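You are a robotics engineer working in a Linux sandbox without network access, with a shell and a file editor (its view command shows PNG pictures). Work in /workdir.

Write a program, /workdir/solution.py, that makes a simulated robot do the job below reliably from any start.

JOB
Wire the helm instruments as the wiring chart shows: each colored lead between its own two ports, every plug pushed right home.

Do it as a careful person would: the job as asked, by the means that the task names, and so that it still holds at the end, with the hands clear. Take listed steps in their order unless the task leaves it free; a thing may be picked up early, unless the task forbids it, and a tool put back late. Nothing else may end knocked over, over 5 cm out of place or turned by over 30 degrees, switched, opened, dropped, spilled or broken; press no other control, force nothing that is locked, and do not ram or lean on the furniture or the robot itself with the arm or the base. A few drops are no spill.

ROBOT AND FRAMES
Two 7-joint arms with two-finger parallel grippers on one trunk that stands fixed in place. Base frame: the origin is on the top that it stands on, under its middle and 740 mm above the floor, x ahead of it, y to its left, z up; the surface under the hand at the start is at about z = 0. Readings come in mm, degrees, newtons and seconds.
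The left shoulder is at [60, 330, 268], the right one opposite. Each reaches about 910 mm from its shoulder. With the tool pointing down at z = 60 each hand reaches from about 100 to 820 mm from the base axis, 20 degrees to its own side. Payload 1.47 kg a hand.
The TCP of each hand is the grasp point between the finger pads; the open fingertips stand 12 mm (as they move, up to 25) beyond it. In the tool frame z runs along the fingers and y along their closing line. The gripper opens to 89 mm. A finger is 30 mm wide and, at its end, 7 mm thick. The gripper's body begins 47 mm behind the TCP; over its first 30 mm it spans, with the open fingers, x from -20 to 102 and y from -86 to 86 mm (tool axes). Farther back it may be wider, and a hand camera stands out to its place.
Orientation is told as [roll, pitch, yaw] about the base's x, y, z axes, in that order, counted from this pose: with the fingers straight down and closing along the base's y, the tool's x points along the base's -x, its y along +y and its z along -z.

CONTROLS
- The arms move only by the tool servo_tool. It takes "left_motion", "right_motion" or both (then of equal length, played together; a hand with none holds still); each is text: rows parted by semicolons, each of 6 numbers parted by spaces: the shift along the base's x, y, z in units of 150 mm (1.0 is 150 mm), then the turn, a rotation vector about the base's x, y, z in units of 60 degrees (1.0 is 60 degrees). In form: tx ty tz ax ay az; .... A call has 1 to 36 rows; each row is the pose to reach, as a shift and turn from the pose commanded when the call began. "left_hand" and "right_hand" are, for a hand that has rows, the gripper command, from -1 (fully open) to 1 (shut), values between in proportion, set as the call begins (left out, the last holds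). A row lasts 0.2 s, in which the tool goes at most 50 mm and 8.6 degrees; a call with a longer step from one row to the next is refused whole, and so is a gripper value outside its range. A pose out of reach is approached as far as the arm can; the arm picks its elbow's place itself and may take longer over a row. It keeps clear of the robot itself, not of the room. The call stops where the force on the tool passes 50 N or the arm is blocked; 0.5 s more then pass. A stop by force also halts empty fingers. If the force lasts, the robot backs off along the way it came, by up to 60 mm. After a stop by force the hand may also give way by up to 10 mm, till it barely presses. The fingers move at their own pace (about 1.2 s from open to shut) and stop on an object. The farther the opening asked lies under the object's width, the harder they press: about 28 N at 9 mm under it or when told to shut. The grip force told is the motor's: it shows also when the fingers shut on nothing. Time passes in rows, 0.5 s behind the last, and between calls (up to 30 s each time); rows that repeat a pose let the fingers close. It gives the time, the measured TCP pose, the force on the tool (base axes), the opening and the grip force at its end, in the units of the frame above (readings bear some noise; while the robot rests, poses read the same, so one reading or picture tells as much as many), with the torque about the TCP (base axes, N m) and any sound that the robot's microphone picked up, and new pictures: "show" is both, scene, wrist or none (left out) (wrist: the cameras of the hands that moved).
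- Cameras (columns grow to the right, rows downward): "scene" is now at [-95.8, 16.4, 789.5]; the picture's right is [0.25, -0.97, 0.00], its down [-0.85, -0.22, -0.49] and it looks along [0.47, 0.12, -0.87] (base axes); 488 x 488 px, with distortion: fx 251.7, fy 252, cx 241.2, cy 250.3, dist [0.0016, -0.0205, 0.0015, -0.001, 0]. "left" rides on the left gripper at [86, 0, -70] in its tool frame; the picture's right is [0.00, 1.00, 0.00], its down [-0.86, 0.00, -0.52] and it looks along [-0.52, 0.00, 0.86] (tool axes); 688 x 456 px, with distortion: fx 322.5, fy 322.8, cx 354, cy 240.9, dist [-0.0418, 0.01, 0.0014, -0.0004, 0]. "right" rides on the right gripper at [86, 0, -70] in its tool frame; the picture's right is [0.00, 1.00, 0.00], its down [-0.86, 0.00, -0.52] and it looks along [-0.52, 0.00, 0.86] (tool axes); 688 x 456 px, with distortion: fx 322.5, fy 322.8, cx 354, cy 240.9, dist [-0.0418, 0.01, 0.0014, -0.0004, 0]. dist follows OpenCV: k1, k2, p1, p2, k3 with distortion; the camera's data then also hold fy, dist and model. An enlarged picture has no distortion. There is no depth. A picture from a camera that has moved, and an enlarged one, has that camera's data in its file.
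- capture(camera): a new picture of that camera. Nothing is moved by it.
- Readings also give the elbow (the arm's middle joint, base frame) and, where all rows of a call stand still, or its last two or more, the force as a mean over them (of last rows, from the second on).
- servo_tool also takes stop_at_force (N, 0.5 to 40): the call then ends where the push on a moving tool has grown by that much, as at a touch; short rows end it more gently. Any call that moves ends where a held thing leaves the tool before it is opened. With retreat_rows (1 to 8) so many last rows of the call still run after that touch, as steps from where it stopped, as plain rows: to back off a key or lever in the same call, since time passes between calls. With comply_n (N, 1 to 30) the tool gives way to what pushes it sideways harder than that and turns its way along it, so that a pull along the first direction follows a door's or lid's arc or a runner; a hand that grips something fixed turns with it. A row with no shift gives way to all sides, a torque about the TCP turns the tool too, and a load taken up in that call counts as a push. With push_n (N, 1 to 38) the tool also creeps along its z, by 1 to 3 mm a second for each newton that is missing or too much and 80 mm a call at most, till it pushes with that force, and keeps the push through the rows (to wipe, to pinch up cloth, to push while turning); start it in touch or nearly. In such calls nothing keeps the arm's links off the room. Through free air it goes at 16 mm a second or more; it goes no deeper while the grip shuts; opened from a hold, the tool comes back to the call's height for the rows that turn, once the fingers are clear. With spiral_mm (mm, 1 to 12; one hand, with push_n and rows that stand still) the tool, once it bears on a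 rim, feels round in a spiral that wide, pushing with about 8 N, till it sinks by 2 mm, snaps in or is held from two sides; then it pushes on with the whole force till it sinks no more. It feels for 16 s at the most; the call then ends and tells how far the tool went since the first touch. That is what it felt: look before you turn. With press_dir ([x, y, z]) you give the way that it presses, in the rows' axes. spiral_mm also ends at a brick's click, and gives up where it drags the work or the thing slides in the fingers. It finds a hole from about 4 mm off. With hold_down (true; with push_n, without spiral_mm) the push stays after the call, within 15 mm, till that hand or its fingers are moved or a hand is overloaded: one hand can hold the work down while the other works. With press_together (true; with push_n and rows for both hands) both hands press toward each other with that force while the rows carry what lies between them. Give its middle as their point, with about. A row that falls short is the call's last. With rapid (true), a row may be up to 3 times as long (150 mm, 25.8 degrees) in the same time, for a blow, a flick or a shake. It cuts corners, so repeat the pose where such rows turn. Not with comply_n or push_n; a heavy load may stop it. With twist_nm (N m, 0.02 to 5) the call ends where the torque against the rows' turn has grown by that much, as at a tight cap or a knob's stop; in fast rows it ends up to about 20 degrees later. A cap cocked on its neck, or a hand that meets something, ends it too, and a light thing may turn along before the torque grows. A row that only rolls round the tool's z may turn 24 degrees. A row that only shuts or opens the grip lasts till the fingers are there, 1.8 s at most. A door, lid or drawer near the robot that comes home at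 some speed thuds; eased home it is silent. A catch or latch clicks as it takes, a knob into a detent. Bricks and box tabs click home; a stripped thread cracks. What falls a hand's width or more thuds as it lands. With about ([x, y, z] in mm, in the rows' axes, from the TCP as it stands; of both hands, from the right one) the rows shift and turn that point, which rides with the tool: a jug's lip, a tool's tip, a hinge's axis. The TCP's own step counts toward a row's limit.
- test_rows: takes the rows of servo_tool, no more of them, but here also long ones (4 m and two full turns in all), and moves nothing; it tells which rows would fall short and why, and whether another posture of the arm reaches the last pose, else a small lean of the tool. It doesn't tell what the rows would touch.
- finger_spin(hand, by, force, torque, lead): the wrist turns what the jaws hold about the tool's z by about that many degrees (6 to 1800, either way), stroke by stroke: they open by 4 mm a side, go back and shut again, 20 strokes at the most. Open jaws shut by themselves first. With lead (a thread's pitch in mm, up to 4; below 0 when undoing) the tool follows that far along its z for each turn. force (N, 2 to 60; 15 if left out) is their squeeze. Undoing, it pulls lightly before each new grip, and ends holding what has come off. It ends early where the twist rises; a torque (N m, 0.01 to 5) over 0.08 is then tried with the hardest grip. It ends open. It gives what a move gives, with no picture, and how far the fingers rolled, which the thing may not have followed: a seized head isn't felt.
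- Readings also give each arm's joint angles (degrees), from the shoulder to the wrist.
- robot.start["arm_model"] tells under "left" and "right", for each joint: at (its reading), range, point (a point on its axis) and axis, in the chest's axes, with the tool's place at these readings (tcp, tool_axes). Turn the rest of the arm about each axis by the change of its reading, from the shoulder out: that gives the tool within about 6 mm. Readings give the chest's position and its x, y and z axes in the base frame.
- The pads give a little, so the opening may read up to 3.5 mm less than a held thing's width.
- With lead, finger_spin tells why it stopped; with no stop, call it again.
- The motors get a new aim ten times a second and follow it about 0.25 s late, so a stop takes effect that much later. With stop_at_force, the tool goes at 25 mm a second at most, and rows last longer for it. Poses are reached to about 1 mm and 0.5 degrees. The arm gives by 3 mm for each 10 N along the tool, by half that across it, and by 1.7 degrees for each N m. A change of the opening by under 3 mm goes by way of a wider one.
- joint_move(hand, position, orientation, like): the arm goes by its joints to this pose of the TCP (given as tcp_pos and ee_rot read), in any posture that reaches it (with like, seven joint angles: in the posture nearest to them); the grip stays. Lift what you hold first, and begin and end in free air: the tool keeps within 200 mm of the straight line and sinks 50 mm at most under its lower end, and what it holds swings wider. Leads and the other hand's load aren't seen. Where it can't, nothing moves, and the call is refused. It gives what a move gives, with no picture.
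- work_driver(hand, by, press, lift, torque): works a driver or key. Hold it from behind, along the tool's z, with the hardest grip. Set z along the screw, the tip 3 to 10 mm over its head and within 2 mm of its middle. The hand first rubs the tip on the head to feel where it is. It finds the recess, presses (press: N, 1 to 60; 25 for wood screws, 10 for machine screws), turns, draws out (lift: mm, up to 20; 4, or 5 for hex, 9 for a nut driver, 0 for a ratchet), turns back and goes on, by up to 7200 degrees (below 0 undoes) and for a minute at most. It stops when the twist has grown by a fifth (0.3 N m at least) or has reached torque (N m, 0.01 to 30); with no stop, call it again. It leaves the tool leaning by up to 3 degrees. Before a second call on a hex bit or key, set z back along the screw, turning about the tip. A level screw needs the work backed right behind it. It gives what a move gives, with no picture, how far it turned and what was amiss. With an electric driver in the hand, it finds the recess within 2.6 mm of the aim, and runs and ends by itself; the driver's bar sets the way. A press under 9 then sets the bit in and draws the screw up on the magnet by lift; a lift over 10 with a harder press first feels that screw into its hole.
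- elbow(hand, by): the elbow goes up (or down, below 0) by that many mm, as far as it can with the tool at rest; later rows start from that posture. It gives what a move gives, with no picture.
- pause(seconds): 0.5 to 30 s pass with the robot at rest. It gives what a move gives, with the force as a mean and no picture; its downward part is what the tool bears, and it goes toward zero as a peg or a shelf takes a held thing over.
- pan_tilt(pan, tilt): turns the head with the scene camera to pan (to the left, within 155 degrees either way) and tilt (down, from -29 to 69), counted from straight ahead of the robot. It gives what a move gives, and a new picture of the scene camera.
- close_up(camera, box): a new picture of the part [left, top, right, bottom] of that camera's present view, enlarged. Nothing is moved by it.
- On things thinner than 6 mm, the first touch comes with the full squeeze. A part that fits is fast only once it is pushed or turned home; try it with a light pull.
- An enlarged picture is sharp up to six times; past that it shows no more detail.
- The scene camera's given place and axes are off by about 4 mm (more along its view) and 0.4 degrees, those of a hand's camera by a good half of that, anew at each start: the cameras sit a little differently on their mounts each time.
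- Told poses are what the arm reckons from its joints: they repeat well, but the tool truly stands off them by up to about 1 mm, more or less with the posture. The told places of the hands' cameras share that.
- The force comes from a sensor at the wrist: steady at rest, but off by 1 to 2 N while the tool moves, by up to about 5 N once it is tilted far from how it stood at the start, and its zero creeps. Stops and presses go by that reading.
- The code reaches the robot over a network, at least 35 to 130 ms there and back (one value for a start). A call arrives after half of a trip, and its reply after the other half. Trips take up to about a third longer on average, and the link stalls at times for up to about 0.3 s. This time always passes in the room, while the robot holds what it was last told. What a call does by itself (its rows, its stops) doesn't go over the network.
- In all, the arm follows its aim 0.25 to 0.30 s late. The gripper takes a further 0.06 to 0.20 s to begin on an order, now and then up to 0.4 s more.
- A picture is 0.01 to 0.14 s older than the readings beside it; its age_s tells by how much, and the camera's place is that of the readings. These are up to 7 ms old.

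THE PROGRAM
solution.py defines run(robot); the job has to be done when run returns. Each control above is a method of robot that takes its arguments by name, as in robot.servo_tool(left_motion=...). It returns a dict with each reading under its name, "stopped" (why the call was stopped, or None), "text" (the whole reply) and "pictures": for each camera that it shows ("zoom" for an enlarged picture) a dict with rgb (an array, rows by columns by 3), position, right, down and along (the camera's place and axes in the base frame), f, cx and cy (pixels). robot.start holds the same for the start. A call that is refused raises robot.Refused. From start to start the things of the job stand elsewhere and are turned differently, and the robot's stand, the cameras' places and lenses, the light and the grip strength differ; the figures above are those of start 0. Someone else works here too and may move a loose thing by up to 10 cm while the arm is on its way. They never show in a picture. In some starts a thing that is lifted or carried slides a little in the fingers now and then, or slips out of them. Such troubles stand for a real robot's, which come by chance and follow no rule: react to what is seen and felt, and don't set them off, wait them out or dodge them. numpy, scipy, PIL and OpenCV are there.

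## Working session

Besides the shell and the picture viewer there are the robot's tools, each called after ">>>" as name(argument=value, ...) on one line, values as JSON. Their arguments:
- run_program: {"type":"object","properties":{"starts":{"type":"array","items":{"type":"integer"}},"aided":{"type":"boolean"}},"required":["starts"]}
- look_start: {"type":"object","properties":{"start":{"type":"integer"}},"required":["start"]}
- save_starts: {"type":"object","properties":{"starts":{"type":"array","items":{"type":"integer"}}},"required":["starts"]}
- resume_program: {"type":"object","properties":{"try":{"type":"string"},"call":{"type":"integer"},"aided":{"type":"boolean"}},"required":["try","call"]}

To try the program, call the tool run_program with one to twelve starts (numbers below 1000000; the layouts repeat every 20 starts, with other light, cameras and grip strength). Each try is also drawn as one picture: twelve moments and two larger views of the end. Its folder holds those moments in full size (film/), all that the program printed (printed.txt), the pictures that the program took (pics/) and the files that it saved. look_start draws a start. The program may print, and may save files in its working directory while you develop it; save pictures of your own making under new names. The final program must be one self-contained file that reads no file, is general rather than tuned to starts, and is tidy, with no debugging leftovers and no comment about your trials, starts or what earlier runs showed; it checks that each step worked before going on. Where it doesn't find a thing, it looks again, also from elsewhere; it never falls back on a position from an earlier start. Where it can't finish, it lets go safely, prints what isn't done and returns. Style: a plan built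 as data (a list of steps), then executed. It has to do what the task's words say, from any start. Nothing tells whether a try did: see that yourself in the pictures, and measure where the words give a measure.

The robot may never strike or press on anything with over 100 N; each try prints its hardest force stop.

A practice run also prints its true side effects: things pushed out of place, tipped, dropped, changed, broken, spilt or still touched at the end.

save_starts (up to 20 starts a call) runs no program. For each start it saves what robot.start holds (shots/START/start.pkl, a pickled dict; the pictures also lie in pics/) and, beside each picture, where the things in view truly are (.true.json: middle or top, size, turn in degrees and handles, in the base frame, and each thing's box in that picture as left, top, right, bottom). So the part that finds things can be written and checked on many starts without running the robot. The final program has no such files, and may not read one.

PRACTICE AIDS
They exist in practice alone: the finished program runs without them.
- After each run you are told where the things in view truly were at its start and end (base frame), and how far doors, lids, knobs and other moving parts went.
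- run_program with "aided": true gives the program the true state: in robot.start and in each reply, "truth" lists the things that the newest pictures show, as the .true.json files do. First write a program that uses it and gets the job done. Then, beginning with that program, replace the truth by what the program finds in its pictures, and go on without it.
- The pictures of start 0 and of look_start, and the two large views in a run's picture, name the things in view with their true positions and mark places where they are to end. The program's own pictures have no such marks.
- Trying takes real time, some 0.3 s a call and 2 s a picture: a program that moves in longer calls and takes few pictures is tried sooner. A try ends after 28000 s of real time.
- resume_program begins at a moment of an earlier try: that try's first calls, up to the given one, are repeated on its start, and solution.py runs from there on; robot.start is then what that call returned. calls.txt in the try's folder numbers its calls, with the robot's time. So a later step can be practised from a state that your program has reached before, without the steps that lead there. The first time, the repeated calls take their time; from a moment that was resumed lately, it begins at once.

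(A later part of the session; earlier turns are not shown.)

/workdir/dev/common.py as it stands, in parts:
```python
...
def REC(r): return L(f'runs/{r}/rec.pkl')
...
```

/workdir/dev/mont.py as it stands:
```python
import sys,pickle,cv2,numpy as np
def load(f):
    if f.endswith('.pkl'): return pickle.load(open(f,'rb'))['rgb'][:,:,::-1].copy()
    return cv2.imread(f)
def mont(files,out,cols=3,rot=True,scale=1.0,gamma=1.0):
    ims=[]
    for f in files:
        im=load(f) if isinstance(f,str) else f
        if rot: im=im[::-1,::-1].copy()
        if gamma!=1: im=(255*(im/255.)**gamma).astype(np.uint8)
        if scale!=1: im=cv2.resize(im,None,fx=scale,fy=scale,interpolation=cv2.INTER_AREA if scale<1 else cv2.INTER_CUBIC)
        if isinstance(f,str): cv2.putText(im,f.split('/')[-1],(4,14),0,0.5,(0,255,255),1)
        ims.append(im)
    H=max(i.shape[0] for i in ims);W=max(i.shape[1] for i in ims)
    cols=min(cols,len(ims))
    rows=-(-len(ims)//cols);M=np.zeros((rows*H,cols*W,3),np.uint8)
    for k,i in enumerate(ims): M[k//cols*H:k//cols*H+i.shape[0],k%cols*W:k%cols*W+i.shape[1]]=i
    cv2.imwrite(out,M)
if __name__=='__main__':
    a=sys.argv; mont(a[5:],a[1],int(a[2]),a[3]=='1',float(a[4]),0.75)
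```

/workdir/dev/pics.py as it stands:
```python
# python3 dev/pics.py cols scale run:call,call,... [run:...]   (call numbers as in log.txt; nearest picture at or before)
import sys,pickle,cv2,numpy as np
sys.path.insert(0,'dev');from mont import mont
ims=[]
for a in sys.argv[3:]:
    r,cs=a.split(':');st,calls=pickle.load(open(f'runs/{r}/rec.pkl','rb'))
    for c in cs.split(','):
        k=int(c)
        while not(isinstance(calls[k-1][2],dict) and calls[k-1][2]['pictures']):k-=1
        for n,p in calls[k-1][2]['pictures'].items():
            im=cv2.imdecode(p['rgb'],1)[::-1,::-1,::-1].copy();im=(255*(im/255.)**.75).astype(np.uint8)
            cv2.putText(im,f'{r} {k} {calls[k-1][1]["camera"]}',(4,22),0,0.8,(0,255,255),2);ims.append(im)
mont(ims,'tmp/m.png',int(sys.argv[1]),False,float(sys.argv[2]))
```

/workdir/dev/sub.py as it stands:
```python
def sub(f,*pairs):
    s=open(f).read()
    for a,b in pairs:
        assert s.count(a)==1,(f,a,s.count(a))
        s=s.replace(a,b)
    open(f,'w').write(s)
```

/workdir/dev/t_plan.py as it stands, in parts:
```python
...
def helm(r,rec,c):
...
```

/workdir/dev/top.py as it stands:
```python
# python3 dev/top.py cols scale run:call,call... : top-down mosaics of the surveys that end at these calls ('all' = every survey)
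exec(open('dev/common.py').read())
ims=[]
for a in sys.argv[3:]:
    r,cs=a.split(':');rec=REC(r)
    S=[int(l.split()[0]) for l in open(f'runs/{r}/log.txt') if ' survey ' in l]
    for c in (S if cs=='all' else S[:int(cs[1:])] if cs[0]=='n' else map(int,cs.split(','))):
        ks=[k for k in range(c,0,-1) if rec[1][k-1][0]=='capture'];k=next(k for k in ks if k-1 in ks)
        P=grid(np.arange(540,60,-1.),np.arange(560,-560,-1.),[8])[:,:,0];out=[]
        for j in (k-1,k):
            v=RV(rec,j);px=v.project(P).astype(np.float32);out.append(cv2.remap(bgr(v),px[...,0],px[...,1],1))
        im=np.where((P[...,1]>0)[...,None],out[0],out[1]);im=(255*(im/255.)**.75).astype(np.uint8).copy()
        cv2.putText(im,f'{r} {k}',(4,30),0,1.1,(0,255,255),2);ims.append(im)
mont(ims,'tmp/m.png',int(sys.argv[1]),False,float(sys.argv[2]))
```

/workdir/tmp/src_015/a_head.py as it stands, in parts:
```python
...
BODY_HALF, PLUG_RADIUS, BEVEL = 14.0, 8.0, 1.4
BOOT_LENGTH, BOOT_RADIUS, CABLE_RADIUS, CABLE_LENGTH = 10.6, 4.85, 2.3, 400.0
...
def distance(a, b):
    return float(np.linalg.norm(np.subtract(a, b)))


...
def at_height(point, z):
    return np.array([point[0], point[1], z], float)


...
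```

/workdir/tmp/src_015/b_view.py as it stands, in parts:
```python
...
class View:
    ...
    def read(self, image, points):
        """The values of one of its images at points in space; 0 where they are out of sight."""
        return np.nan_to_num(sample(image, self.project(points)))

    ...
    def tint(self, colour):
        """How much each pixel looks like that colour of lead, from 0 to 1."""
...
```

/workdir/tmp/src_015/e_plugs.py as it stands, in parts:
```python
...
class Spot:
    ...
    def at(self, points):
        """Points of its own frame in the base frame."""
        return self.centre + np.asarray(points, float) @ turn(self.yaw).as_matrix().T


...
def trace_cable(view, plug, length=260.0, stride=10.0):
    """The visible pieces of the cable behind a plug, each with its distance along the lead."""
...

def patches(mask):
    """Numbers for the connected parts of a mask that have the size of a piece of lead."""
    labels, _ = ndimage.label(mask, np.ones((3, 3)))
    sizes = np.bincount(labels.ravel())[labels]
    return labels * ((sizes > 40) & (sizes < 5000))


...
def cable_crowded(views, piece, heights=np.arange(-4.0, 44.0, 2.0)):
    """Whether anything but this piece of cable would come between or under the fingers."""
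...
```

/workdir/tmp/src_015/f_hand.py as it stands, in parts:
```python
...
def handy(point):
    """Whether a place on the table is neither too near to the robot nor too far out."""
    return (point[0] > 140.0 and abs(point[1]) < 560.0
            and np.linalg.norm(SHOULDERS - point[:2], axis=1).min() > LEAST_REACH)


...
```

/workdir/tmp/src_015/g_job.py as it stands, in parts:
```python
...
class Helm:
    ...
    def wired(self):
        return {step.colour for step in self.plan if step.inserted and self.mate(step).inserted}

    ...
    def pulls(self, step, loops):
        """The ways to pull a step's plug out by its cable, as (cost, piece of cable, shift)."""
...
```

View /workdir/tmp/m.png

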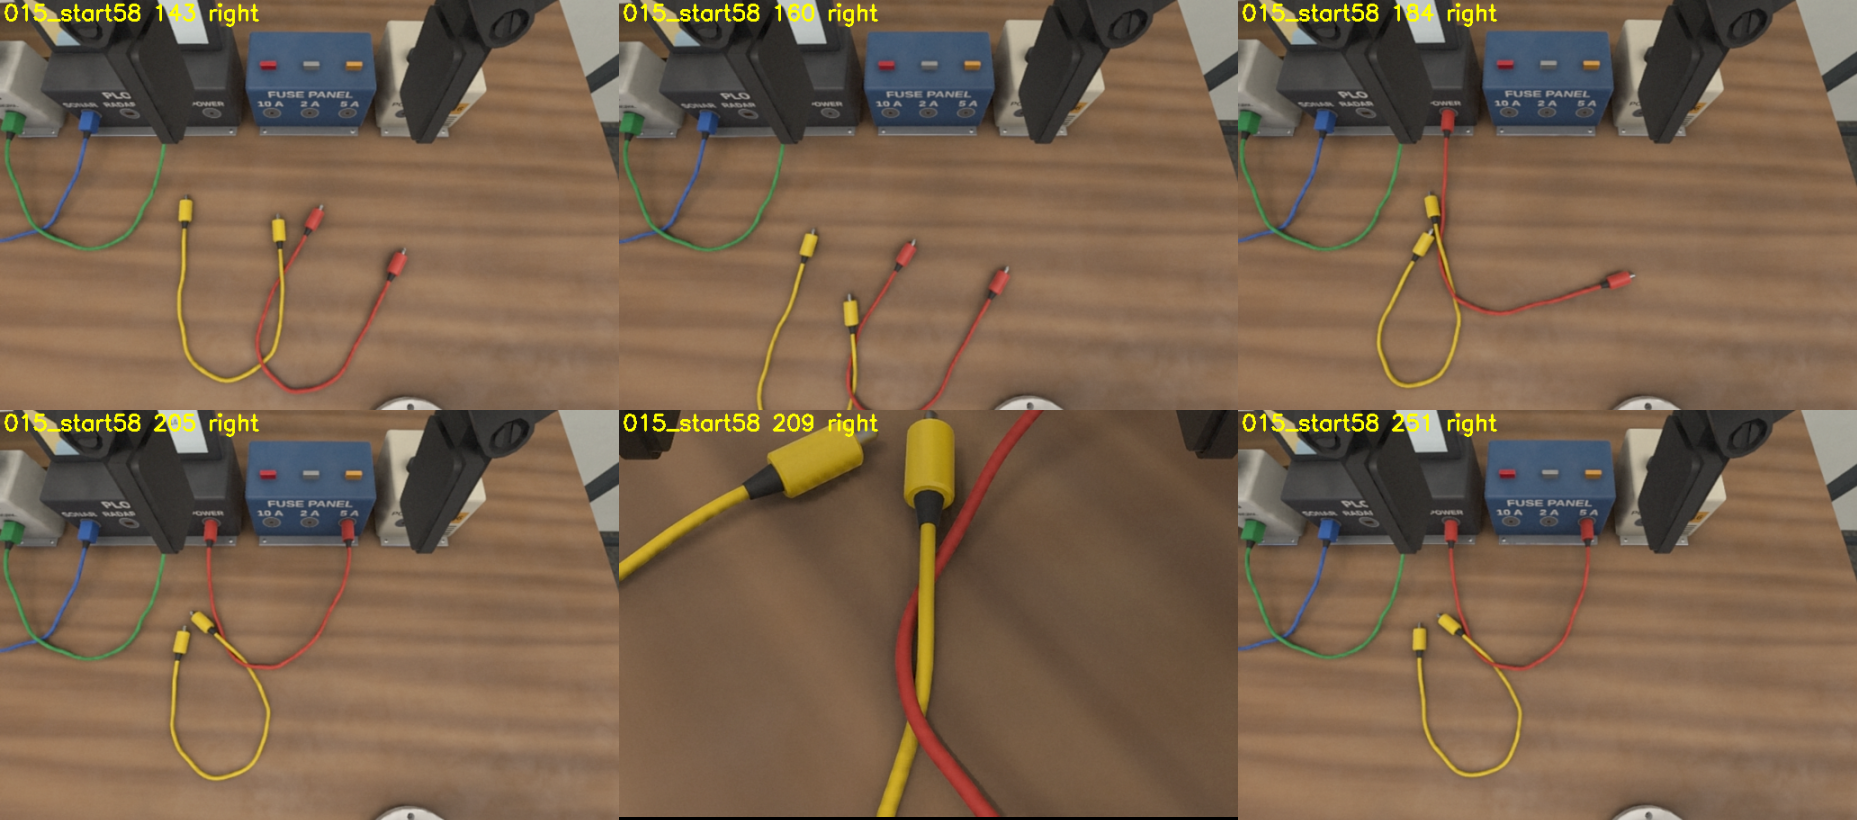

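```bash
cd /workdir && cat > tmp/x.py <<'E'
import sys;sys.argv=['x']
__name__='x'
exec(open('dev/t_plan.py').read())
r='015_start58';rec=REC(r);h=helm(r,rec,205)
s=[s for s in h.loose if s.number==9][0]
plug,view=h.loose[s]
for a,p in trace_cable(view,plug): print(round(a),p.centre.round(),round(p.yaw),cable_crowded(h.views,p),handy(p.centre))
P=sorted(h.pulls(s,h.wired()),key=first)
seen=set()
for c,p,sh in P:
    k=tuple(p.centre.round())
    if k in seen: continue
    seen.add(k);print(round(c,1),k,sh.round())
E
python3 tmp/x.py; cat dev/common.py
```

```text
35 [327. -93.   6.] 42 True True
45 [ 320. -101.    6.] 50 True True
55 [ 314. -109.    6.] 50 True True
65 [ 307. -116.    6.] 50 True True
75 [ 301. -124.    6.] 50 True True
95 [ 286. -136.    6.] 26 True True
105 [ 277. -141.    6.] 30 True True
115 [ 268. -146.    6.] 30 True True
125 [ 260. -151.    6.] 28 True True
135 [ 250. -155.    6.] 24 False True
145 [ 241. -158.    6.] 20 False True
155 [ 231. -160.    6.] 10 False True
165 [ 221. -160.    6.] -2 False True
175 [ 211. -158.    6.] -8 False True
185 [ 202. -156.    6.] -14 False True
195 [ 192. -153.    6.] -18 False True
205 [ 183. -149.    6.] -24 False True
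215 [ 175. -143.    6.] -36 False True
225 [ 168. -135.    6.] -50 False True
235 [ 164. -126.    6.] -62 False True
245 [ 160. -117.    6.] -70 False True
255 [ 158. -107.    6.] -78 False True
265 [158. -97.   6.] -88 False True
275 [160. -87.   6.] -104 False True
285 [165. -78.   6.] -118 False True
12.9 (np.float64(314.0), np.float64(-109.0), np.float64(6.0)) [-128.  -58.    0.]
13.9 (np.float64(301.0), np.float64(-124.0), np.float64(6.0)) [-140.    1.    0.]
15.1 (np.float64(277.0), np.float64(-141.0), np.float64(6.0)) [-116.   79.    0.]
15.5 (np.float64(260.0), np.float64(-151.0), np.float64(6.0)) [-112.   84.    0.]
17.6 (np.float64(241.0), np.float64(-158.0), np.float64(6.0)) [-48. -13.   0.]
21.3 (np.float64(221.0), np.float64(-160.0), np.float64(6.0)) [ 48. -99.   0.]
23.3 (np.float64(202.0), np.float64(-156.0), np.float64(6.0)) [  71. -187.    0.]
import pickle,glob,time,sys,json,numpy as np
np.set_printoptions(precision=1,suppress=True,linewidth=220)
PADZ,PADX,TIPX=11,14.5,13.6
for f in sorted(glob.glob('src/[a-y]*.py')): exec(compile(open(f).read(),f,'exec'))
sys.path.insert(0,'dev')
from mont import mont
def L(f): return pickle.load(open(f,'rb'))
def hp(p,h): st=p['state']; return np.array(st[h+'_tcp_pos']),Rotation.from_euler('xyz',st[h+'_ee_rot'],degrees=True)
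_c={}
def cal(d,h):
    if (d,h) not in _c:
        p=L(f'{d}/fing_{h}.pkl'); _c[d,h]=camera_shift(View(p),*hp(p,h))[0],white_of(View(p))
    return _c[d,h]
def V(d,h,n):
    p=L(f'{d}/{n}.pkl');s,w=cal(d,h);v=View(p,hp(p,h)[1].apply(s),w);v.pic=p;return v
def bgr(v): return np.clip(v.rgb[:,:,::-1],0,255).astype(np.uint8).copy()
def REC(r): return L(f'runs/{r}/rec.pkl')
def RV(rec,k):
    """calibrated view of call k"""
    st,calls=rec;h=calls[k-1][1]['camera']
    def pic(j): p=list(calls[j-1][2]['pictures'].values())[0];return dict(p,rgb=cv2.imdecode(p['rgb'],1))
    def pose(j):
        while not(isinstance(calls[j-1][2],dict) and h+'_tcp_pos' in calls[j-1][2]): j-=1
        return hp(dict(state=calls[j-1][2]),h)
    if h+'cal' not in st:
        j=next(j+1 for j,c in enumerate(calls) if c[0]=='close_up' and c[1]['camera']==h)
        v=View(pic(j));st[h+'cal']=camera_shift(v,*pose(j))[0],white_of(v)
    s,w=st[h+'cal'];v=View(pic(k),pose(k)[1].apply(s),w);v.pose=pose(k);v.truth=calls[k-1][2].get('truth');v.white=w;return v
def g2(t): return cv2.cvtColor((np.clip(t,0,1)*255).astype(np.uint8),8)
```

```bash
cd /workdir && for s in 48 52; do echo == $s; cat runs/015_start$s/log.txt | cut -c1-190 | grep -v -E 'fit_held|refind_port|stand_out|camera_shift|read_chart|refind_plug|is_hooked F|push True' | head -48; done
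```

```text
== 48
 15    14   study_ports yaw 0.2 [479.1 -43.2  42. ]
 19    20   survey 2 views 0:b(349,164/1)=25.5 2:b(360,40/-0)=26.5 1:g(331,227/-15)=29.4 4:g(293,104/-23)=28.5 5:r(418,-236/-29)=2.3 8:r(360,-345/-29)=3.8 6:y(389,-33/-37)=28.7 9:y(314,-132/
 19    20 set_aside  <yellow9> {'red'}
 20    20   choose_hand (right -37.43)
 28    34   pick [  7.4  -0.  -20.    0. ] gaps [88.9, 16.1]
 35    43   survey 2 views 0:b(349,164/1)=25.5 2:b(359,40/-0)=26.5 1:g(331,227/-15)=29.4 4:g(292,103/-15)=28.5 5:r(418,-236/-29)=0.8 8:r(360,-345/-29)=2.3 6:y(389,-33/-37)=28.7 9:y(223,-135/
 35    43 plug_in  <red5>
 37    47   choose_hand (right -29.23)
 45    60   pick [  7.9   0.  -19.9   0. ] gaps [88.9, 16.1]
 60    78   survey 2 views 0:b(349,164/1)=25.5 2:b(360,40/-0)=26.5 1:g(332,227/-15)=29.4 4:g(293,105/-15)=28.5 8:r(360,-343/-52)=-12.0 6:y(389,-33/-37)=27.2 9:y(223,-135/-53)=25.5 y/b b/g b/
 60    78 plug_in  <red8>
 61    78   choose_hand (right -51.69)
 68    93   pick [  7.6  -0.  -19.7   0. ] gaps [88.9, 16.1]
 83   110   survey 2 views 0:b(349,164/1)=25.5 2:b(360,40/-0)=26.5 1:g(332,227/-15)=29.4 4:g(293,105/-15)=28.5 6:y(389,-33/-37)=25.7 9:y(223,-135/-53)=24.0 y/b b/g b/y
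 83   110 plug_in  <yellow9>
 84   110   choose_hand (right -53.38)
 90   123   pick [  7.9  -0.  -19.8   0. ] gaps [88.9, 16.1]
104   141   survey 2 views 0:b(346,158/37)=26.3 2:b(348,-53/60)=27.5 1:g(332,227/-15)=7.9 4:g(294,102/-15)=8.0 6:y(395,-32/38)=12.0 g/b y/b b/y
104   141 set_aside  <blue0> {'green', 'red'}
105   141   choose_hand (left 37.43)
111   154   pick [  7.9   0.  -20.5   0. ] gaps [17.1, 88.9]
115   161   heard: thud
118   162   survey 2 views 0:b(290,142/45)=27.3 2:b(349,-54/61)=28.4 1:g(331,227/-22)=4.7 4:g(293,105/-22)=4.0 6:y(393,-31/38)=12.0 g/b y/b b/y
118   162 set_aside  <yellow6> {'green', 'red'}
120   167   choose_hand (right 38.19)
126   178   pick [  7.7   0.  -19.8   0. ] gaps [88.9, 15.7]
135   193   survey 2 views 0:b(259,86/60)=30.5 2:b(272,-214/28)=32.8 1:g(331,227/-22)=2.8 4:g(266,50/-45)=2.5 6:y(319,-240/-14)=17.0 y/b b/y
135   193 set_aside  <blue0> {'green', 'red'}
137   197   choose_hand (left 59.84)
141   204   stopped: stopped in row 10 (left hand): the force on the tool changed by as much as was asked; the commanded pose now l
142   205   pick None gaps [31.5, 88.9]
142   205 drag  <blue0> {'green', 'red'}
147   214   choose_hand (left 55.84)
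161   235   survey 2 views 0:b(217,16/53)=35.5 2:b(272,-215/28)=37.3 1:g(332,227/-15)=4.1 4:g(216,-9/-60)=5.0 6:y(320,-240/-14)=17.0 y/b b/y
161   235 plug_in  <green1>
162   235   choose_hand (left -15.23)
168   247   pick [  7.8  -0.  -19.5   0. ] gaps [16.8, 88.9]
182   263   survey 2 views 0:b(227,18/44)=34.0 2:b(272,-214/28)=35.8 4:g(214,-12/-82)=-7.0 6:y(320,-240/-14)=17.0 y/b b/y
182   263 plug_in  <green4>
184   266   choose_hand (right -81.54)
190   273   is_covered covered
190   273   pick None gaps [88.9, 88.9]
190   273 drag  <green4> {'red'}
195   283   choose_hand (right -87.54)
208   309   survey 2 views 0:b(217,121/57)=34.0 2:b(273,-210/17)=35.1 4:g(209,81/-82)=-7.0 6:y(319,-240/-22)=17.0 y/b b/y
208   309 plug_in  <green4>
210   314   choose_hand (right -82.25)
216   321   is_covered covered
== 52
 15    14   study_ports yaw -0.1 [479.7 -45.   42. ]
 19    20   survey 2 views 0:b(370,193/-5)=26.5 2:b(366,68/-8)=27.1 1:g(326,347/38)=31.3 4:g(403,247/37)=29.3 5:r(307,-277/38)=3.3 8:r(384,-376/38)=4.9 6:y(343,8/-7)=4.8 9:y(332,-116/-7)=3.0
 19    20 set_aside  <red5> {'yellow'}
 20    20   choose_hand (right 37.71)
 27    34   pick [  8.1  -0.  -20.3   0. ] gaps [88.8, 15.9]
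 34    42   survey 2 views 0:b(370,193/-5)=26.5 2:b(366,68/-0)=27.1 1:g(326,347/38)=31.3 4:g(404,247/37)=29.3 5:r(239,-207/45)=2.3 8:r(383,-374/9)=3.6 6:y(343,8/-7)=3.3 9:y(332,-117/-0)=1.5 
 34    42 set_aside  <red8> {'yellow'}
 35    42   choose_hand (right 9.43)
 41    55   pick [  8.2   0.  -20.    0. ] gaps [88.8, 15.9]
 48    63   survey 2 views 0:b(370,193/-5)=26.5 2:b(366,68/-8)=27.1 1:g(326,347/38)=31.3 4:g(403,248/37)=29.3 5:r(240,-206/47)=2.3 8:r(345,-386/10)=3.6 6:y(343,8/-7)=1.8 9:y(333,-116/-7)=0.0
 48    63 plug_in  <yellow9>
 50    66   choose_hand (right -7.12)
 56    76   pick [  7.6  -0.  -19.7   0. ] gaps [88.8, 15.9]
 71    96   survey 2 views 0:b(370,193/-1)=26.5 2:b(365,68/-8)=27.1 1:g(326,347/38)=29.8 4:g(406,250/37)=27.8 5:r(260,-218/51)=5.8 8:r(345,-386/9)=6.2 6:y(317,-63/60)=-12.0 g/b b/g
 71    96 plug_in  <yellow6>
 73   101   choose_hand (left 60.07)
 80   112   pick [  8.9   0.  -20.3   0. ] gaps [15.9, 88.8]
 96   134   survey 2 views 0:b(371,193/-1)=26.5 2:b(366,69/-8)=27.1 1:g(326,347/38)=29.8 4:g(407,250/37)=27.8 5:r(256,-220/40)=0.8 8:r(344,-386/9)=2.2 g/b b/g
 96   134 plug_in  <red5>
 98   138   choose_hand (right 39.66)
105   147   pick [  8.1   0.  -20.3   0. ] gaps [88.8, 15.9]
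120   166   survey 2 views 0:b(370,193/-5)=26.5 2:b(367,68/-8)=27.1 1:g(327,346/38)=29.8 4:g(407,250/37)=27.8 8:r(343,-375/-59)=-11.0 g/b b/g
120   166 plug_in  <red8>
121   166   choose_hand (right -59.34)
127   179   pick [  7.4   0.  -19.9   0. ] gaps [88.8, 15.6]
141   196   survey 2 views 0:b(370,193/-5)=26.5 2:b(367,67/-1)=27.1 1:g(327,345/38)=29.8 4:g(407,250/37)=27.8 g/b b/g
141   196 set_aside  <green4> {'blue', 'yellow', 'red'}
142   196   choose_hand (left 36.60)
148   209   pick [  8.1   0.  -19.8   0. ] gaps [17.2, 88.4]
150   213   stopped: stopped in row 3 (left hand): the force on the tool changed by as much as was asked; the commanded pose now li
169   248   survey 8 views 0:b(269,260/30)=25.0 2:b(366,68/-8)=25.2 1:g(260,296/52)=32.9 g/b b/g
169   248 plug_in  <blue0>
170   248   choose_hand (left 29.88)
175   256   stopped: stopped in row 10 (left hand): the force on the tool changed by as much as was asked; the commanded pose now l
176   258   pick None gaps [31.6, 88.4]
176   258 drag  <blue0> {'yellow', 'red'}
180   263   choose_hand (right -34.12)
194   288   survey 2 views 0:b(220,182/44)=29.0 2:b(319,52/38)=28.9 1:g(239,309/37)=28.3 4:g(228,238/67)=26.3 g/b r/b b/g
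194   288 set_aside  <blue2> {'yellow', 'green', 'red'}
196   291   choose_hand (left 37.64)
203   302   pick [  7.6   0.  -19.8   0. ] gaps [17.2, 88.8]
211   312   survey 2 views 0:b(220,181/38)=29.0 2:b(238,50/30)=28.9 1:g(237,312/37)=26.8 4:g(228,239/68)=24.8 g/b b/g
211   312 plug_in  <green4>
213   315   choose_hand (left 67.56)
221   326   pick None gaps [32.0, 88.8]
221   326 drag  <green4> {'yellow', 'red'}
226   333   choose_hand (left 63.56)
231   342   stopped: stopped in row 8 (left hand): the force on the tool changed by as much as was asked; the commanded pose now li
```

```bash
cd /workdir && python3 dev/top.py 3 0.58 015_start48:n6 015_start52:n9
```

```text
(no output)
```

View /workdir/tmp/m.png

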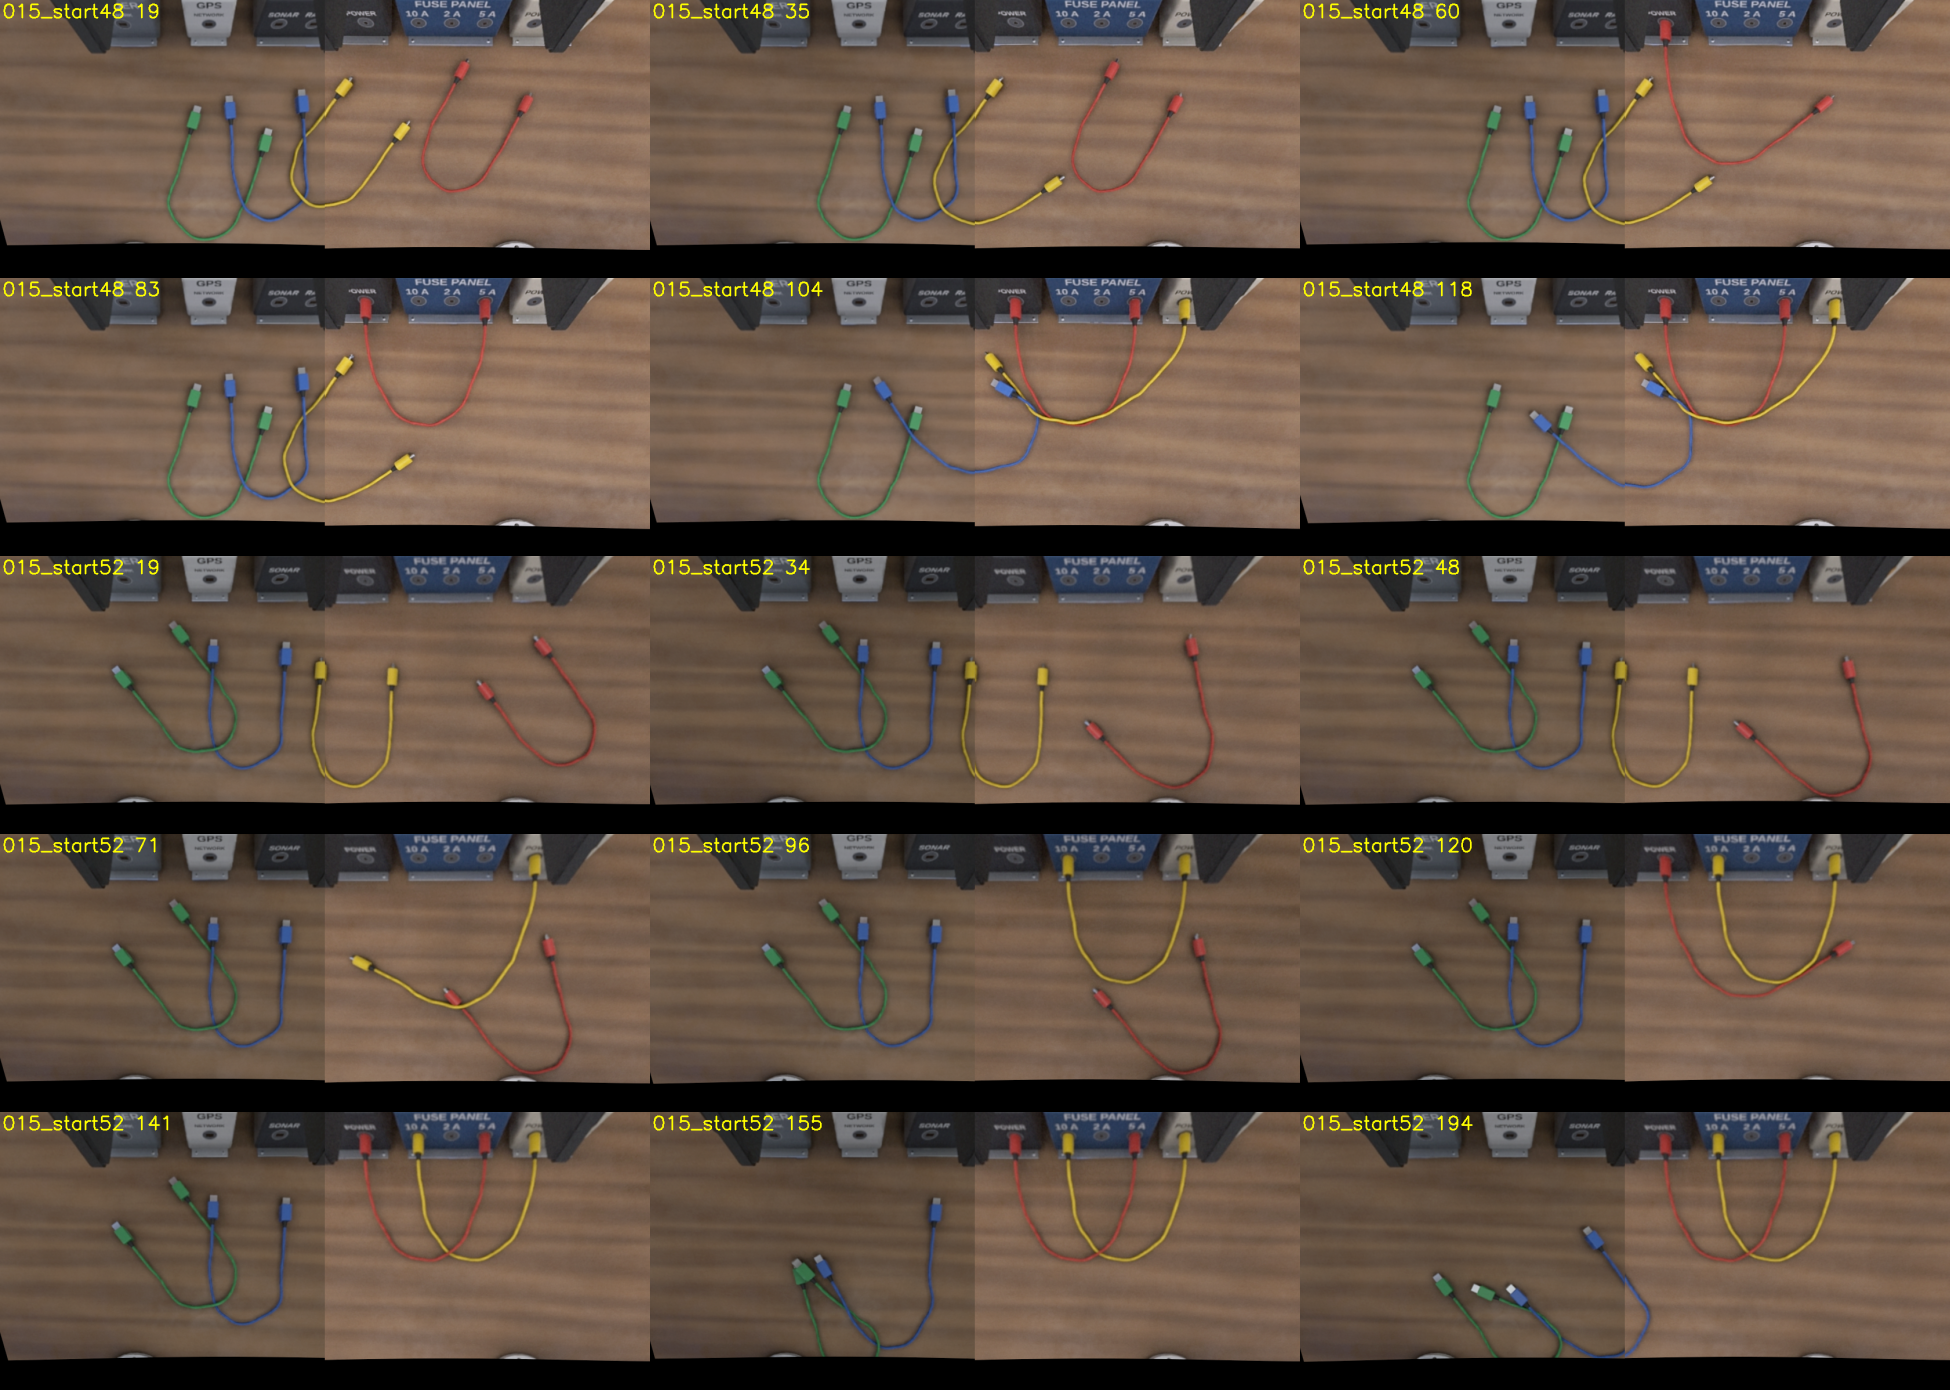

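```bash
cd /workdir && python3 - <<'E'
import pickle,numpy as np
def show(s,h,ks):
    st,calls=pickle.load(open(f'/workdir/runs/015_start{s}/rec.pkl','rb'))
    for k in ks:
        n,a,r=calls[k-1]
        if isinstance(r,dict) and r.get(h+'_tcp_pos'): print(k,n[:5],r.get(h+'_tcp_pos'),np.round(r.get(h+'_ee_rot')),r.get(h+'_finger_gap'),r.get(h+'_contact_force'),r.get(h+'_ft_torque'),np.round(r.get(h+'_joint angles')))
show(52,'left',range(226,234))
print()
show(48,'right',list(range(179,182))+list(range(184,235)))
st,calls=pickle.load(open(f'/workdir/runs/015_start48/rec.pkl','rb'))
print([j['range'] for j in st['arm_model']['right']['joints']] if 'joints' in st['arm_model']['right'] else st['arm_model']['right'])
E
python3 dev/pics.py 3 0.7 015_start52:229,228,211
```

```text
227 servo [198.4, 170.2, 100.1] [-0.  0. 64.] 88.8 [0.3, 0.0, -0.3] [-0.05, 0.05, -0.01] [ 21. -53.  36. 175.  34.  57. -92.]
229 servo [197.4, 171.2, 71.0] [ 0. -0. 64.] 23.6 [0.3, 0.2, -0.3] [-0.06, 0.05, -0.02] [ 27. -43.  32. 178.  31.  46. -88.]
230 servo [198.4, 170.3, 71.9] [ 0. -0. 64.] 23.6 [0.3, 0.2, -0.4] [-0.07, 0.05, -0.02] [ 27. -43.  32. 177.  30.  46. -88.]
231 servo [198.1, 170.5, 41.7] [-0.  0. 64.] 23.6 [0.1, 0.2, -0.2] [-0.05, 0.03, -0.02] [ 32. -32.  27. 180.  27.  32. -84.]
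232 servo [197.7, 170.9, 43.2] [-0.  0. 64.] 23.6 [0.2, 0.2, -0.5] [-0.06, 0.02, -0.02] [ 32. -33.  27. 180.  27.  33. -84.]
233 servo [197.7, 170.8, 43.2] [-0.  0. 64.] 0.0 [0.0, 0.2, -0.5] [-0.07, 0.0, -0.01] [ 32. -33.  27. 180.  27.  33. -84.]

180 servo [330.1, -200.5, 299.7] [ 0. 15. -0.] 88.9 [-0.8, 0.0, -1.2] [-0.01, -0.08, 0.0] [-110.   32.  142.  126.  -10.   92. -141.]
185 servo [212.5, -4.9, 99.9] [ -0.   0. -82.] 88.9 [-0.5, -0.1, -1.3] [0.0, -0.09, 0.01] [-86.  10. 150. 150.  -8.  39. -28.]
187 servo [264.8, -47.9, 175.4] [ -0.   0. -82.] 88.9 [-0.1, -0.4, -1.4] [0.04, -0.03, 0.0] [-93.  23. 148. 146. -14.  55. -33.]
189 servo [175.4, -60.5, 175.4] [  0.   0. -82.] 88.9 [-0.5, -0.6, -1.4] [0.09, -0.09, 0.01] [-86.  36. 154. 155. -17.  59. -17.]
191 servo [175.7, -60.5, 175.2] [ -0.   0. -82.] 88.9 [-0.6, -0.4, -1.5] [0.04, -0.11, 0.0] [-86.  36. 154. 155. -17.  59. -17.]
192 servo [330.0, -199.7, 299.6] [-0. 15.  0.] 88.9 [-1.1, -0.1, -1.3] [0.0, -0.12, 0.02] [ -73.   59.  126.  124.  -31.  104. -114.]
193 servo [329.7, -199.8, 299.7] [-0. 15. -0.] 88.9 [-1.2, -0.2, -0.8] [0.02, -0.16, 0.0] [ -73.   59.  126.  124.  -31.  104. -114.]
194 servo [329.7, -199.7, 299.7] [-0. 15. -0.] 88.9 [-0.8, -0.4, -0.8] [0.05, -0.09, -0.01] [ -73.   59.  126.  124.  -31.  104. -114.]
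196 servo [205.4, 61.5, 99.9] [  0.  -0. -88.] 88.9 [-0.3, -0.3, -1.1] [0.04, -0.07, 0.01] [-54.  -4. 124. 138.   4.  40. -26.]
198 servo [204.4, 61.6, 71.1] [  0.  -0. -88.] 23.4 [-0.5, -0.5, -1.0] [0.08, -0.09, 0.01] [-60.  -9. 130. 139.  12.  36. -32.]
199 servo [202.9, 61.1, 26.2] [  0.   0. -88.] 23.4 [-0.3, -0.4, -0.8] [0.05, -0.06, 0.01] [-64. -18. 137. 139.  25.  30. -41.]
200 servo [202.8, 62.1, 26.3] [  0.   0. -88.] 3.8 [-0.5, -0.1, -1.1] [0.03, -0.1, 0.0] [-65. -18. 137. 139.  25.  30. -41.]
201 servo [203.9, 61.9, 32.5] [  0.   0. -88.] 3.8 [-0.5, -0.1, -1.7] [0.01, -0.11, -0.01] [-64. -17. 136. 139.  24.  30. -40.]
202 servo [191.4, 171.8, 32.4] [  0.   0. -88.] 3.8 [-0.1, -0.6, -1.3] [0.04, -0.03, 0.0] [-69. -32. 143. 116.  30.  41. -38.]
203 servo [191.4, 171.3, 32.2] [  0.   0. -88.] 24.1 [-0.3, -0.3, -1.1] [0.04, -0.06, 0.01] [-69. -32. 143. 116.  30.  41. -38.]
204 servo [192.0, 171.0, 160.8] [  0.   0. -88.] 24.1 [-0.2, -0.4, -1.0] [0.07, -0.05, -0.01] [-62. -18. 134. 112.  16.  56. -28.]
205 servo [329.5, -200.1, 299.1] [ 0. 15.  0.] 88.9 [-1.1, 0.1, -1.1] [-0.02, -0.13, 0.0] [ -76.   57.  126.  124.  -30.  102. -116.]
206 servo [329.5, -199.8, 299.3] [ 0. 15.  0.] 88.9 [-0.7, 0.1, -1.0] [-0.02, -0.07, -0.01] [ -76.   57.  126.  124.  -30.  102. -116.]
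209 servo [329.4, -199.7, 299.3] [ 0. 15.  0.] 88.9 [-0.8, -0.1, -1.1] [0.01, -0.09, -0.01] [ -76.   57.  126.  124.  -30.  102. -116.]
211 servo [208.2, 88.4, 100.2] [  0.   0. -82.] 88.9 [-0.7, -0.4, -1.0] [0.06, -0.12, 0.0] [-57. -10. 127. 133.  12.  42. -36.]
213 servo [260.4, 44.5, 175.2] [  0.   0. -82.] 88.9 [-0.2, -0.7, -1.3] [0.1, -0.04, -0.01] [-60.   9. 124. 132.  -9.  54. -29.]
215 servo [169.7, 32.9, 175.0] [ -0.  -0. -82.] 88.9 [-0.2, -0.5, -1.3] [0.08, -0.03, 0.0] [-60.  19. 135. 140. -16.  55. -12.]
217 servo [169.9, 33.2, 175.2] [ -0.  -0. -82.] 88.9 [-0.5, -0.5, -1.3] [0.07, -0.09, 0.0] [-60.  19. 135. 140. -16.  55. -12.]
218 servo [329.5, -199.9, 299.6] [ 0. 15.  0.] 88.9 [-1.5, -0.1, -1.1] [0.01, -0.19, -0.01] [ -67.   67.  126.  123.  -35.  109. -107.]
219 servo [329.3, -199.9, 299.6] [-0. 15.  0.] 88.9 [-1.1, 0.2, -1.0] [-0.04, -0.12, 0.01] [ -67.   67.  126.  123.  -35.  109. -107.]
222 servo [329.3, -199.7, 299.6] [-0. 15.  0.] 88.9 [-1.1, -0.2, -1.1] [0.03, -0.14, -0.01] [ -67.   67.  126.  123.  -35.  109. -107.]
224 servo [329.3, -199.7, 299.6] [-0. 15.  0.] 88.9 [-1.0, -0.3, -1.3] [0.03, -0.11, -0.01] [ -67.   67.  126.  123.  -35.  109. -107.]
225 servo [329.3, -199.7, 299.6] [-0. 15.  0.] 88.9 [-1.1, -0.4, -1.3] [0.06, -0.12, -0.02] [ -67.   67.  126.  123.  -35.  109. -107.]
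226 servo [329.3, -199.7, 299.6] [-0. 15.  0.] 88.9 [-0.8, -0.7, -1.4] [0.1, -0.08, -0.02] [ -67.   67.  126.  123.  -35.  109. -107.]
227 servo [329.3, -199.7, 299.6] [-0. 15.  0.] 88.9 [-0.9, -0.7, -1.3] [0.09, -0.09, -0.02] [ -67.   67.  126.  123.  -35.  109. -107.]
228 servo [329.3, -199.7, 299.6] [-0. 15.  0.] 88.9 [-1.2, -0.3, -1.2] [0.03, -0.14, -0.01] [ -67.   67.  126.  123.  -35.  109. -107.]
229 servo [329.3, -199.7, 299.6] [-0. 15.  0.] 88.9 [-1.3, -0.3, -1.1] [0.03, -0.16, -0.01] [ -67.   67.  126.  123.  -35.  109. -107.]
230 servo [329.3, -199.7, 299.6] [-0. 15.  0.] 88.9 [-1.2, -0.3, -1.1] [0.04, -0.15, -0.01] [ -67.   67.  126.  123.  -35.  109. -107.]
231 servo [329.3, -199.8, 299.6] [-0. 15.  0.] 88.9 [-1.0, -0.5, -0.9] [0.07, -0.14, -0.02] [ -67.   67.  126.  123.  -35.  109. -107.]
234 servo [330.7, -251.0, 300.3] [0. 0. 0.] 88.9 [-0.3, -0.3, -1.5] [0.04, -0.06, 0.0] [ -79.   75.  137.  134.  -44.  109. -110.]
{'at': [70.2, -24.24, -27.8, 102.0, -11.2, 99.57, -137.24], 'range': [[-175.0, 175.0], [-116.0, 118.0], [-175.0, 175.0], [-3.0, 181.0], [-175.0, 175.0], [-95.0, 178.0], [-175.0, 175.0]], 'point': [[60.0, -330.0, 0.0], [60.0, -330.0, 0.0], [19.3, -443.2, 267.2], [56.6, -411.6, 286.3], [306.0, -202.4, 418.0], [306.0, -202.4, 418.0], [361.9, -151.0, 321.0]], 'axis': [[0.0, 0.0, 1.0], [-0.9409, 0.3387, 0.0], [-0.1391, -0.3863, 0.9118], [-0.6882, 0.6998, 0.1915], [0.7254, 0.6681, 0.1658], [-0.6774, 0.7356, 0.0], [-0.0003, -0.0003, -1.0]], 'slides': [False, False, False, False, False, False, False], 'tcp': [361.8, -151.0, 171.2], 'tool_axes': [[-1.0, 0.002, 0.0003], [0.002, 1.0, -0.0003], [-0.0003, -0.0003, -1.0]]}
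```

View /workdir/tmp/m.png

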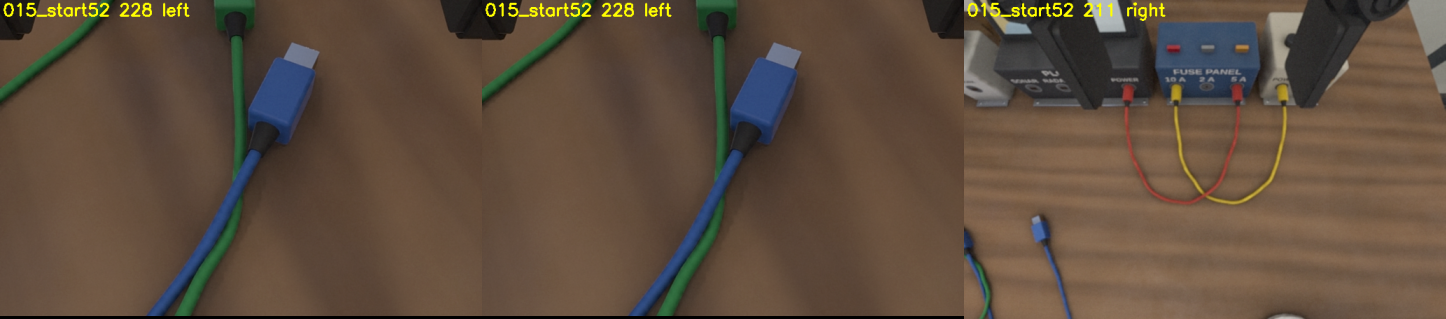

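```bash
cd /workdir && cat > tmp/e1.py <<'E'
exec(open('dev/sub.py').read())
sub('src/e_plugs.py',
('''def patches(mask):''','''def lead_path(view, plug):
    """Points a millimetre apart along a lead, from the tip of one of its plugs on."""
    corners = [at_height(plug.at(x * X), 6.0) for x in (2 * BODY_HALF, -BODY_HALF - BOOT_LENGTH)]
    corners += [piece.centre for _, piece in trace_cable(view, plug)]
    return np.vstack([np.linspace(a, b, round(distance(a, b)), endpoint=False)
                      for a, b in zip(corners, corners[1:])])


def find_twist(view, plug, other):
    """Where a plug's cable dives under another's after passing over it; None if it does not."""
    paths = [lead_path(view, end) for end in (plug, other)]
    tints = [ndimage.maximum_filter(view.tint(end.colour), 3) for end in (plug, other)]
    gaps, nearest = cKDTree(paths[1]).query(paths[0])
    crossings = []
    for part, in ndimage.find_objects(ndimage.label(gaps < 3.0 * CABLE_RADIUS)[0]):
        own = view.read(tints[0], paths[0][part])
        crossed = view.read(tints[1], paths[1][nearest[part].min():nearest[part].max() + 1])
        crossings.append((paths[0][part].mean(0), own.min() > crossed.min()))
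        DBG.append((part.start, part.stop, round(own.min(), 2), round(crossed.min(), 2)))
    return crossings[1][0] if [on_top for _, on_top in crossings[:2]] == [True, False] else None


def patches(mask):'''))
E
python3 tmp/e1.py; cat > dev/t_twist.py <<'E'
import sys
A=sys.argv[1:];__name__='x'
exec(open('dev/t_plan.py').read())
from multiprocessing import Pool
DBG=[]
def one(r):
    out=[];Lg=[l for l in open(f'runs/{r}/log.txt') if ' survey ' in l];rec=None
    for l in Lg:
        O=re.findall(r'([bgry])/([bgry])',l)
        if not any((b,a) in O for a,b in O) and l is not Lg[0]: continue
        rec=rec or REC(r);c=int(l.split()[0]);h=helm(r,rec,c);T=[]
        for s,(p,v) in h.loose.items():
            for o,(q,_) in h.loose.items():
                if o.colour==s.colour: continue
                DBG.clear();t=find_twist(v,p,q)
                if len(DBG)>1 and DBG[0][0]<150 or t is not None: T.append(f'{s.colour[0]}{s.number}>{o.colour[0]}{o.number}'+('*' if t is not None else '')+' '.join('(%d-%d %.1f %.1f)'%d for d in DBG))
        if T or any((b,a) in O for a,b in O): out.append(f'{r} {c} {["/".join(o) for o in O]} '+'  '.join(T))
    return out
for r in sorted(x[5:] for a in A for x in glob.glob(f'runs/{a}*')):
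    for l in one(r): print(l)
E
python3 dev/t_twist.py 015 | cut -c1-250
```

```text
015_start48 19 ['y/b', 'b/g', 'b/y'] b2>y6*(78-99 1.0 0.0) (186-200 0.0 1.0)  y6>b2(131-151 0.0 1.0) (246-260 1.0 0.0)
015_start48 35 ['y/b', 'b/g', 'b/y'] b2>y6*(78-97 1.0 0.0) (210-223 0.0 1.0)  y6>b2(131-150 0.0 1.0) (264-278 1.0 0.0)
015_start48 60 ['y/b', 'b/g', 'b/y'] b2>y6*(78-97 1.0 0.0) (209-223 0.0 1.0)  y6>b2(132-150 0.0 1.0) (264-278 1.0 0.0)
015_start48 83 ['y/b', 'b/g', 'b/y'] b2>y6*(77-97 1.0 0.0) (209-223 0.0 1.0)  y6>b2(132-151 0.0 1.0) (264-278 1.0 0.0)
015_start48 104 ['g/b', 'y/b', 'b/y'] 
015_start48 118 ['g/b', 'y/b', 'b/y'] 
015_start48 135 ['y/b', 'b/y'] 
015_start48 161 ['y/b', 'b/y'] 
015_start48 182 ['y/b', 'b/y'] 
015_start48 208 ['y/b', 'b/y'] 
015_start48 233 ['r/b', 'y/b', 'b/y'] 
015_start48 250 ['y/b', 'b/y'] 
015_start48 273 ['y/b', 'b/y'] 
015_start48 297 ['y/b', 'b/y'] 
015_start48 321 ['y/b', 'b/y'] 
015_start48 346 ['y/b', 'b/y'] 
015_start48 371 ['y/b', 'b/y'] 
015_start48 396 ['y/b', 'b/y'] 
015_start51 138 ['g/b', 'b/g', 'y/r'] 
015_start51 152 ['g/b', 'b/g', 'y/r'] 
015_start52 19 ['g/b', 'b/g'] b0>g4*(50-74 0.4 0.0) (185-199 0.0 1.0)  g4>b0(102-125 0.0 1.0) (261-275 1.0 0.0)
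015_start52 34 ['g/b', 'b/g'] b0>g4*(51-74 0.7 0.0) (185-199 0.0 1.0)  g4>b0(102-126 0.0 1.0) (261-275 1.0 0.0)
015_start52 48 ['g/b', 'b/g'] b0>g4*(51-74 0.6 0.0) (185-198 0.0 1.0)  g4>b0(102-125 0.0 1.0) (261-275 1.0 0.0)
015_start52 71 ['g/b', 'b/g'] b0>g4*(53-74 1.0 0.0) (185-198 0.0 1.0)  g4>b0(109-130 0.0 1.0) (265-279 1.0 0.0)
015_start52 96 ['g/b', 'b/g'] b0>g4*(54-74 1.0 0.0) (185-199 0.0 1.0)  g4>b0(109-130 0.0 1.0) (264-278 1.0 0.0)
015_start52 120 ['g/b', 'b/g'] b0>g4*(52-74 0.8 0.0) (185-199 0.0 1.0)  g4>b0(106-129 0.0 0.9) (265-279 1.0 0.0)
015_start52 141 ['g/b', 'b/g'] b0>g4*(52-74 0.8 0.0) (185-199 0.0 1.0)  g4>b0(106-129 0.0 1.0) (265-279 1.0 0.0)
015_start52 169 ['g/b', 'b/g'] b0>g1*(94-127 1.0 0.0) (183-199 0.0 1.0)  g1>b0(111-144 0.0 1.0) (201-217 0.9 0.0)
015_start52 194 ['g/b', 'r/b', 'b/g'] 
015_start52 211 ['g/b', 'b/g'] 
015_start52 239 ['g/b', 'r/b', 'b/g'] b0>g4*(46-110 0.0 0.0) (119-151 0.0 0.9)  g4>b0(98-163 0.0 0.0) (174-203 0.9 0.0)
015_start52 266 ['g/b', 'b/g'] 
015_start52 290 ['g/b', 'b/g'] 
015_start57 76 ['g/b', 'y/r', 'r/y'] 
015_start57 93 ['g/b', 'b/g', 'y/r', 'r/y'] 
015_start57 118 ['y/r', 'r/y'] 
015_start57 132 ['y/r', 'r/y'] r5>y6*(186-217 1.0 0.0) (275-297 0.0 1.0)  y6>r5(108-138 0.0 1.0) (188-210 1.0 0.0)  y6>r8(115-137 0.0 1.0) (185-210 1.0 0.0)
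015_start57 156 ['y/r', 'r/y'] r5>y6*(186-216 0.9 0.0) (275-298 0.0 1.0)  y6>r5(107-136 0.0 0.9) (188-211 1.0 0.0)  y6>r8(115-137 0.0 1.0) (185-211 1.0 0.0)
015_start57 182 ['y/r', 'r/y'] r5>y6*(185-216 1.0 0.0) (275-297 0.0 1.0)  y6>r5(108-137 0.0 1.0) (188-211 1.0 0.0)  y6>r8(116-137 0.0 1.0) (186-211 1.0 0.0)
015_start57 209 ['y/r', 'r/y'] r5>y6*(185-216 1.0 0.0) (275-297 0.0 1.0)  y6>r5(107-136 0.0 1.0) (188-210 1.0 0.0)  y6>r8(115-137 0.0 1.0) (186-210 1.0 0.0)
015_start57 232 ['y/r', 'r/y'] 
015_start58 19 ['y/r', 'r/y'] r5>y9(104-126 0.0 1.0) (216-230 0.9 0.0)  y9>r5*(78-100 1.0 0.0) (189-204 0.0 1.0)
015_start58 33 ['y/r', 'r/y'] r5>y9(104-126 0.0 1.0) (215-230 1.0 0.0)  y9>r5*(78-100 1.0 0.0) (189-203 0.0 1.0)
015_start58 69 ['y/r', 'r/y'] r5>y9(104-127 0.0 1.0) (216-230 0.9 0.0)  y9>r5*(78-101 1.0 0.0) (189-203 0.0 0.9)
015_start58 93 ['y/r', 'r/y'] r5>y9(104-126 0.0 1.0) (216-230 0.9 0.0)  y9>r5*(78-100 1.0 0.0) (189-204 0.0 0.9)
015_start58 119 ['y/r', 'r/y'] r5>y9(104-126 0.0 1.0) (216-230 0.9 0.0)  y9>r5*(77-99 1.0 0.0) (189-203 0.0 0.9)
015_start58 143 ['y/r', 'r/y'] r5>y9(104-126 0.0 1.0) (216-230 0.9 0.0)  y9>r5*(78-100 1.0 0.0) (188-203 0.0 0.9)
015_start58 160 ['y/r', 'r/y'] r5>y9(143-183 0.0 1.0) (194-221 1.0 0.0)  y9>r5*(54-94 0.9 0.0) (104-131 0.0 1.0)
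015_start58 184 ['y/r', 'r/y'] 
```

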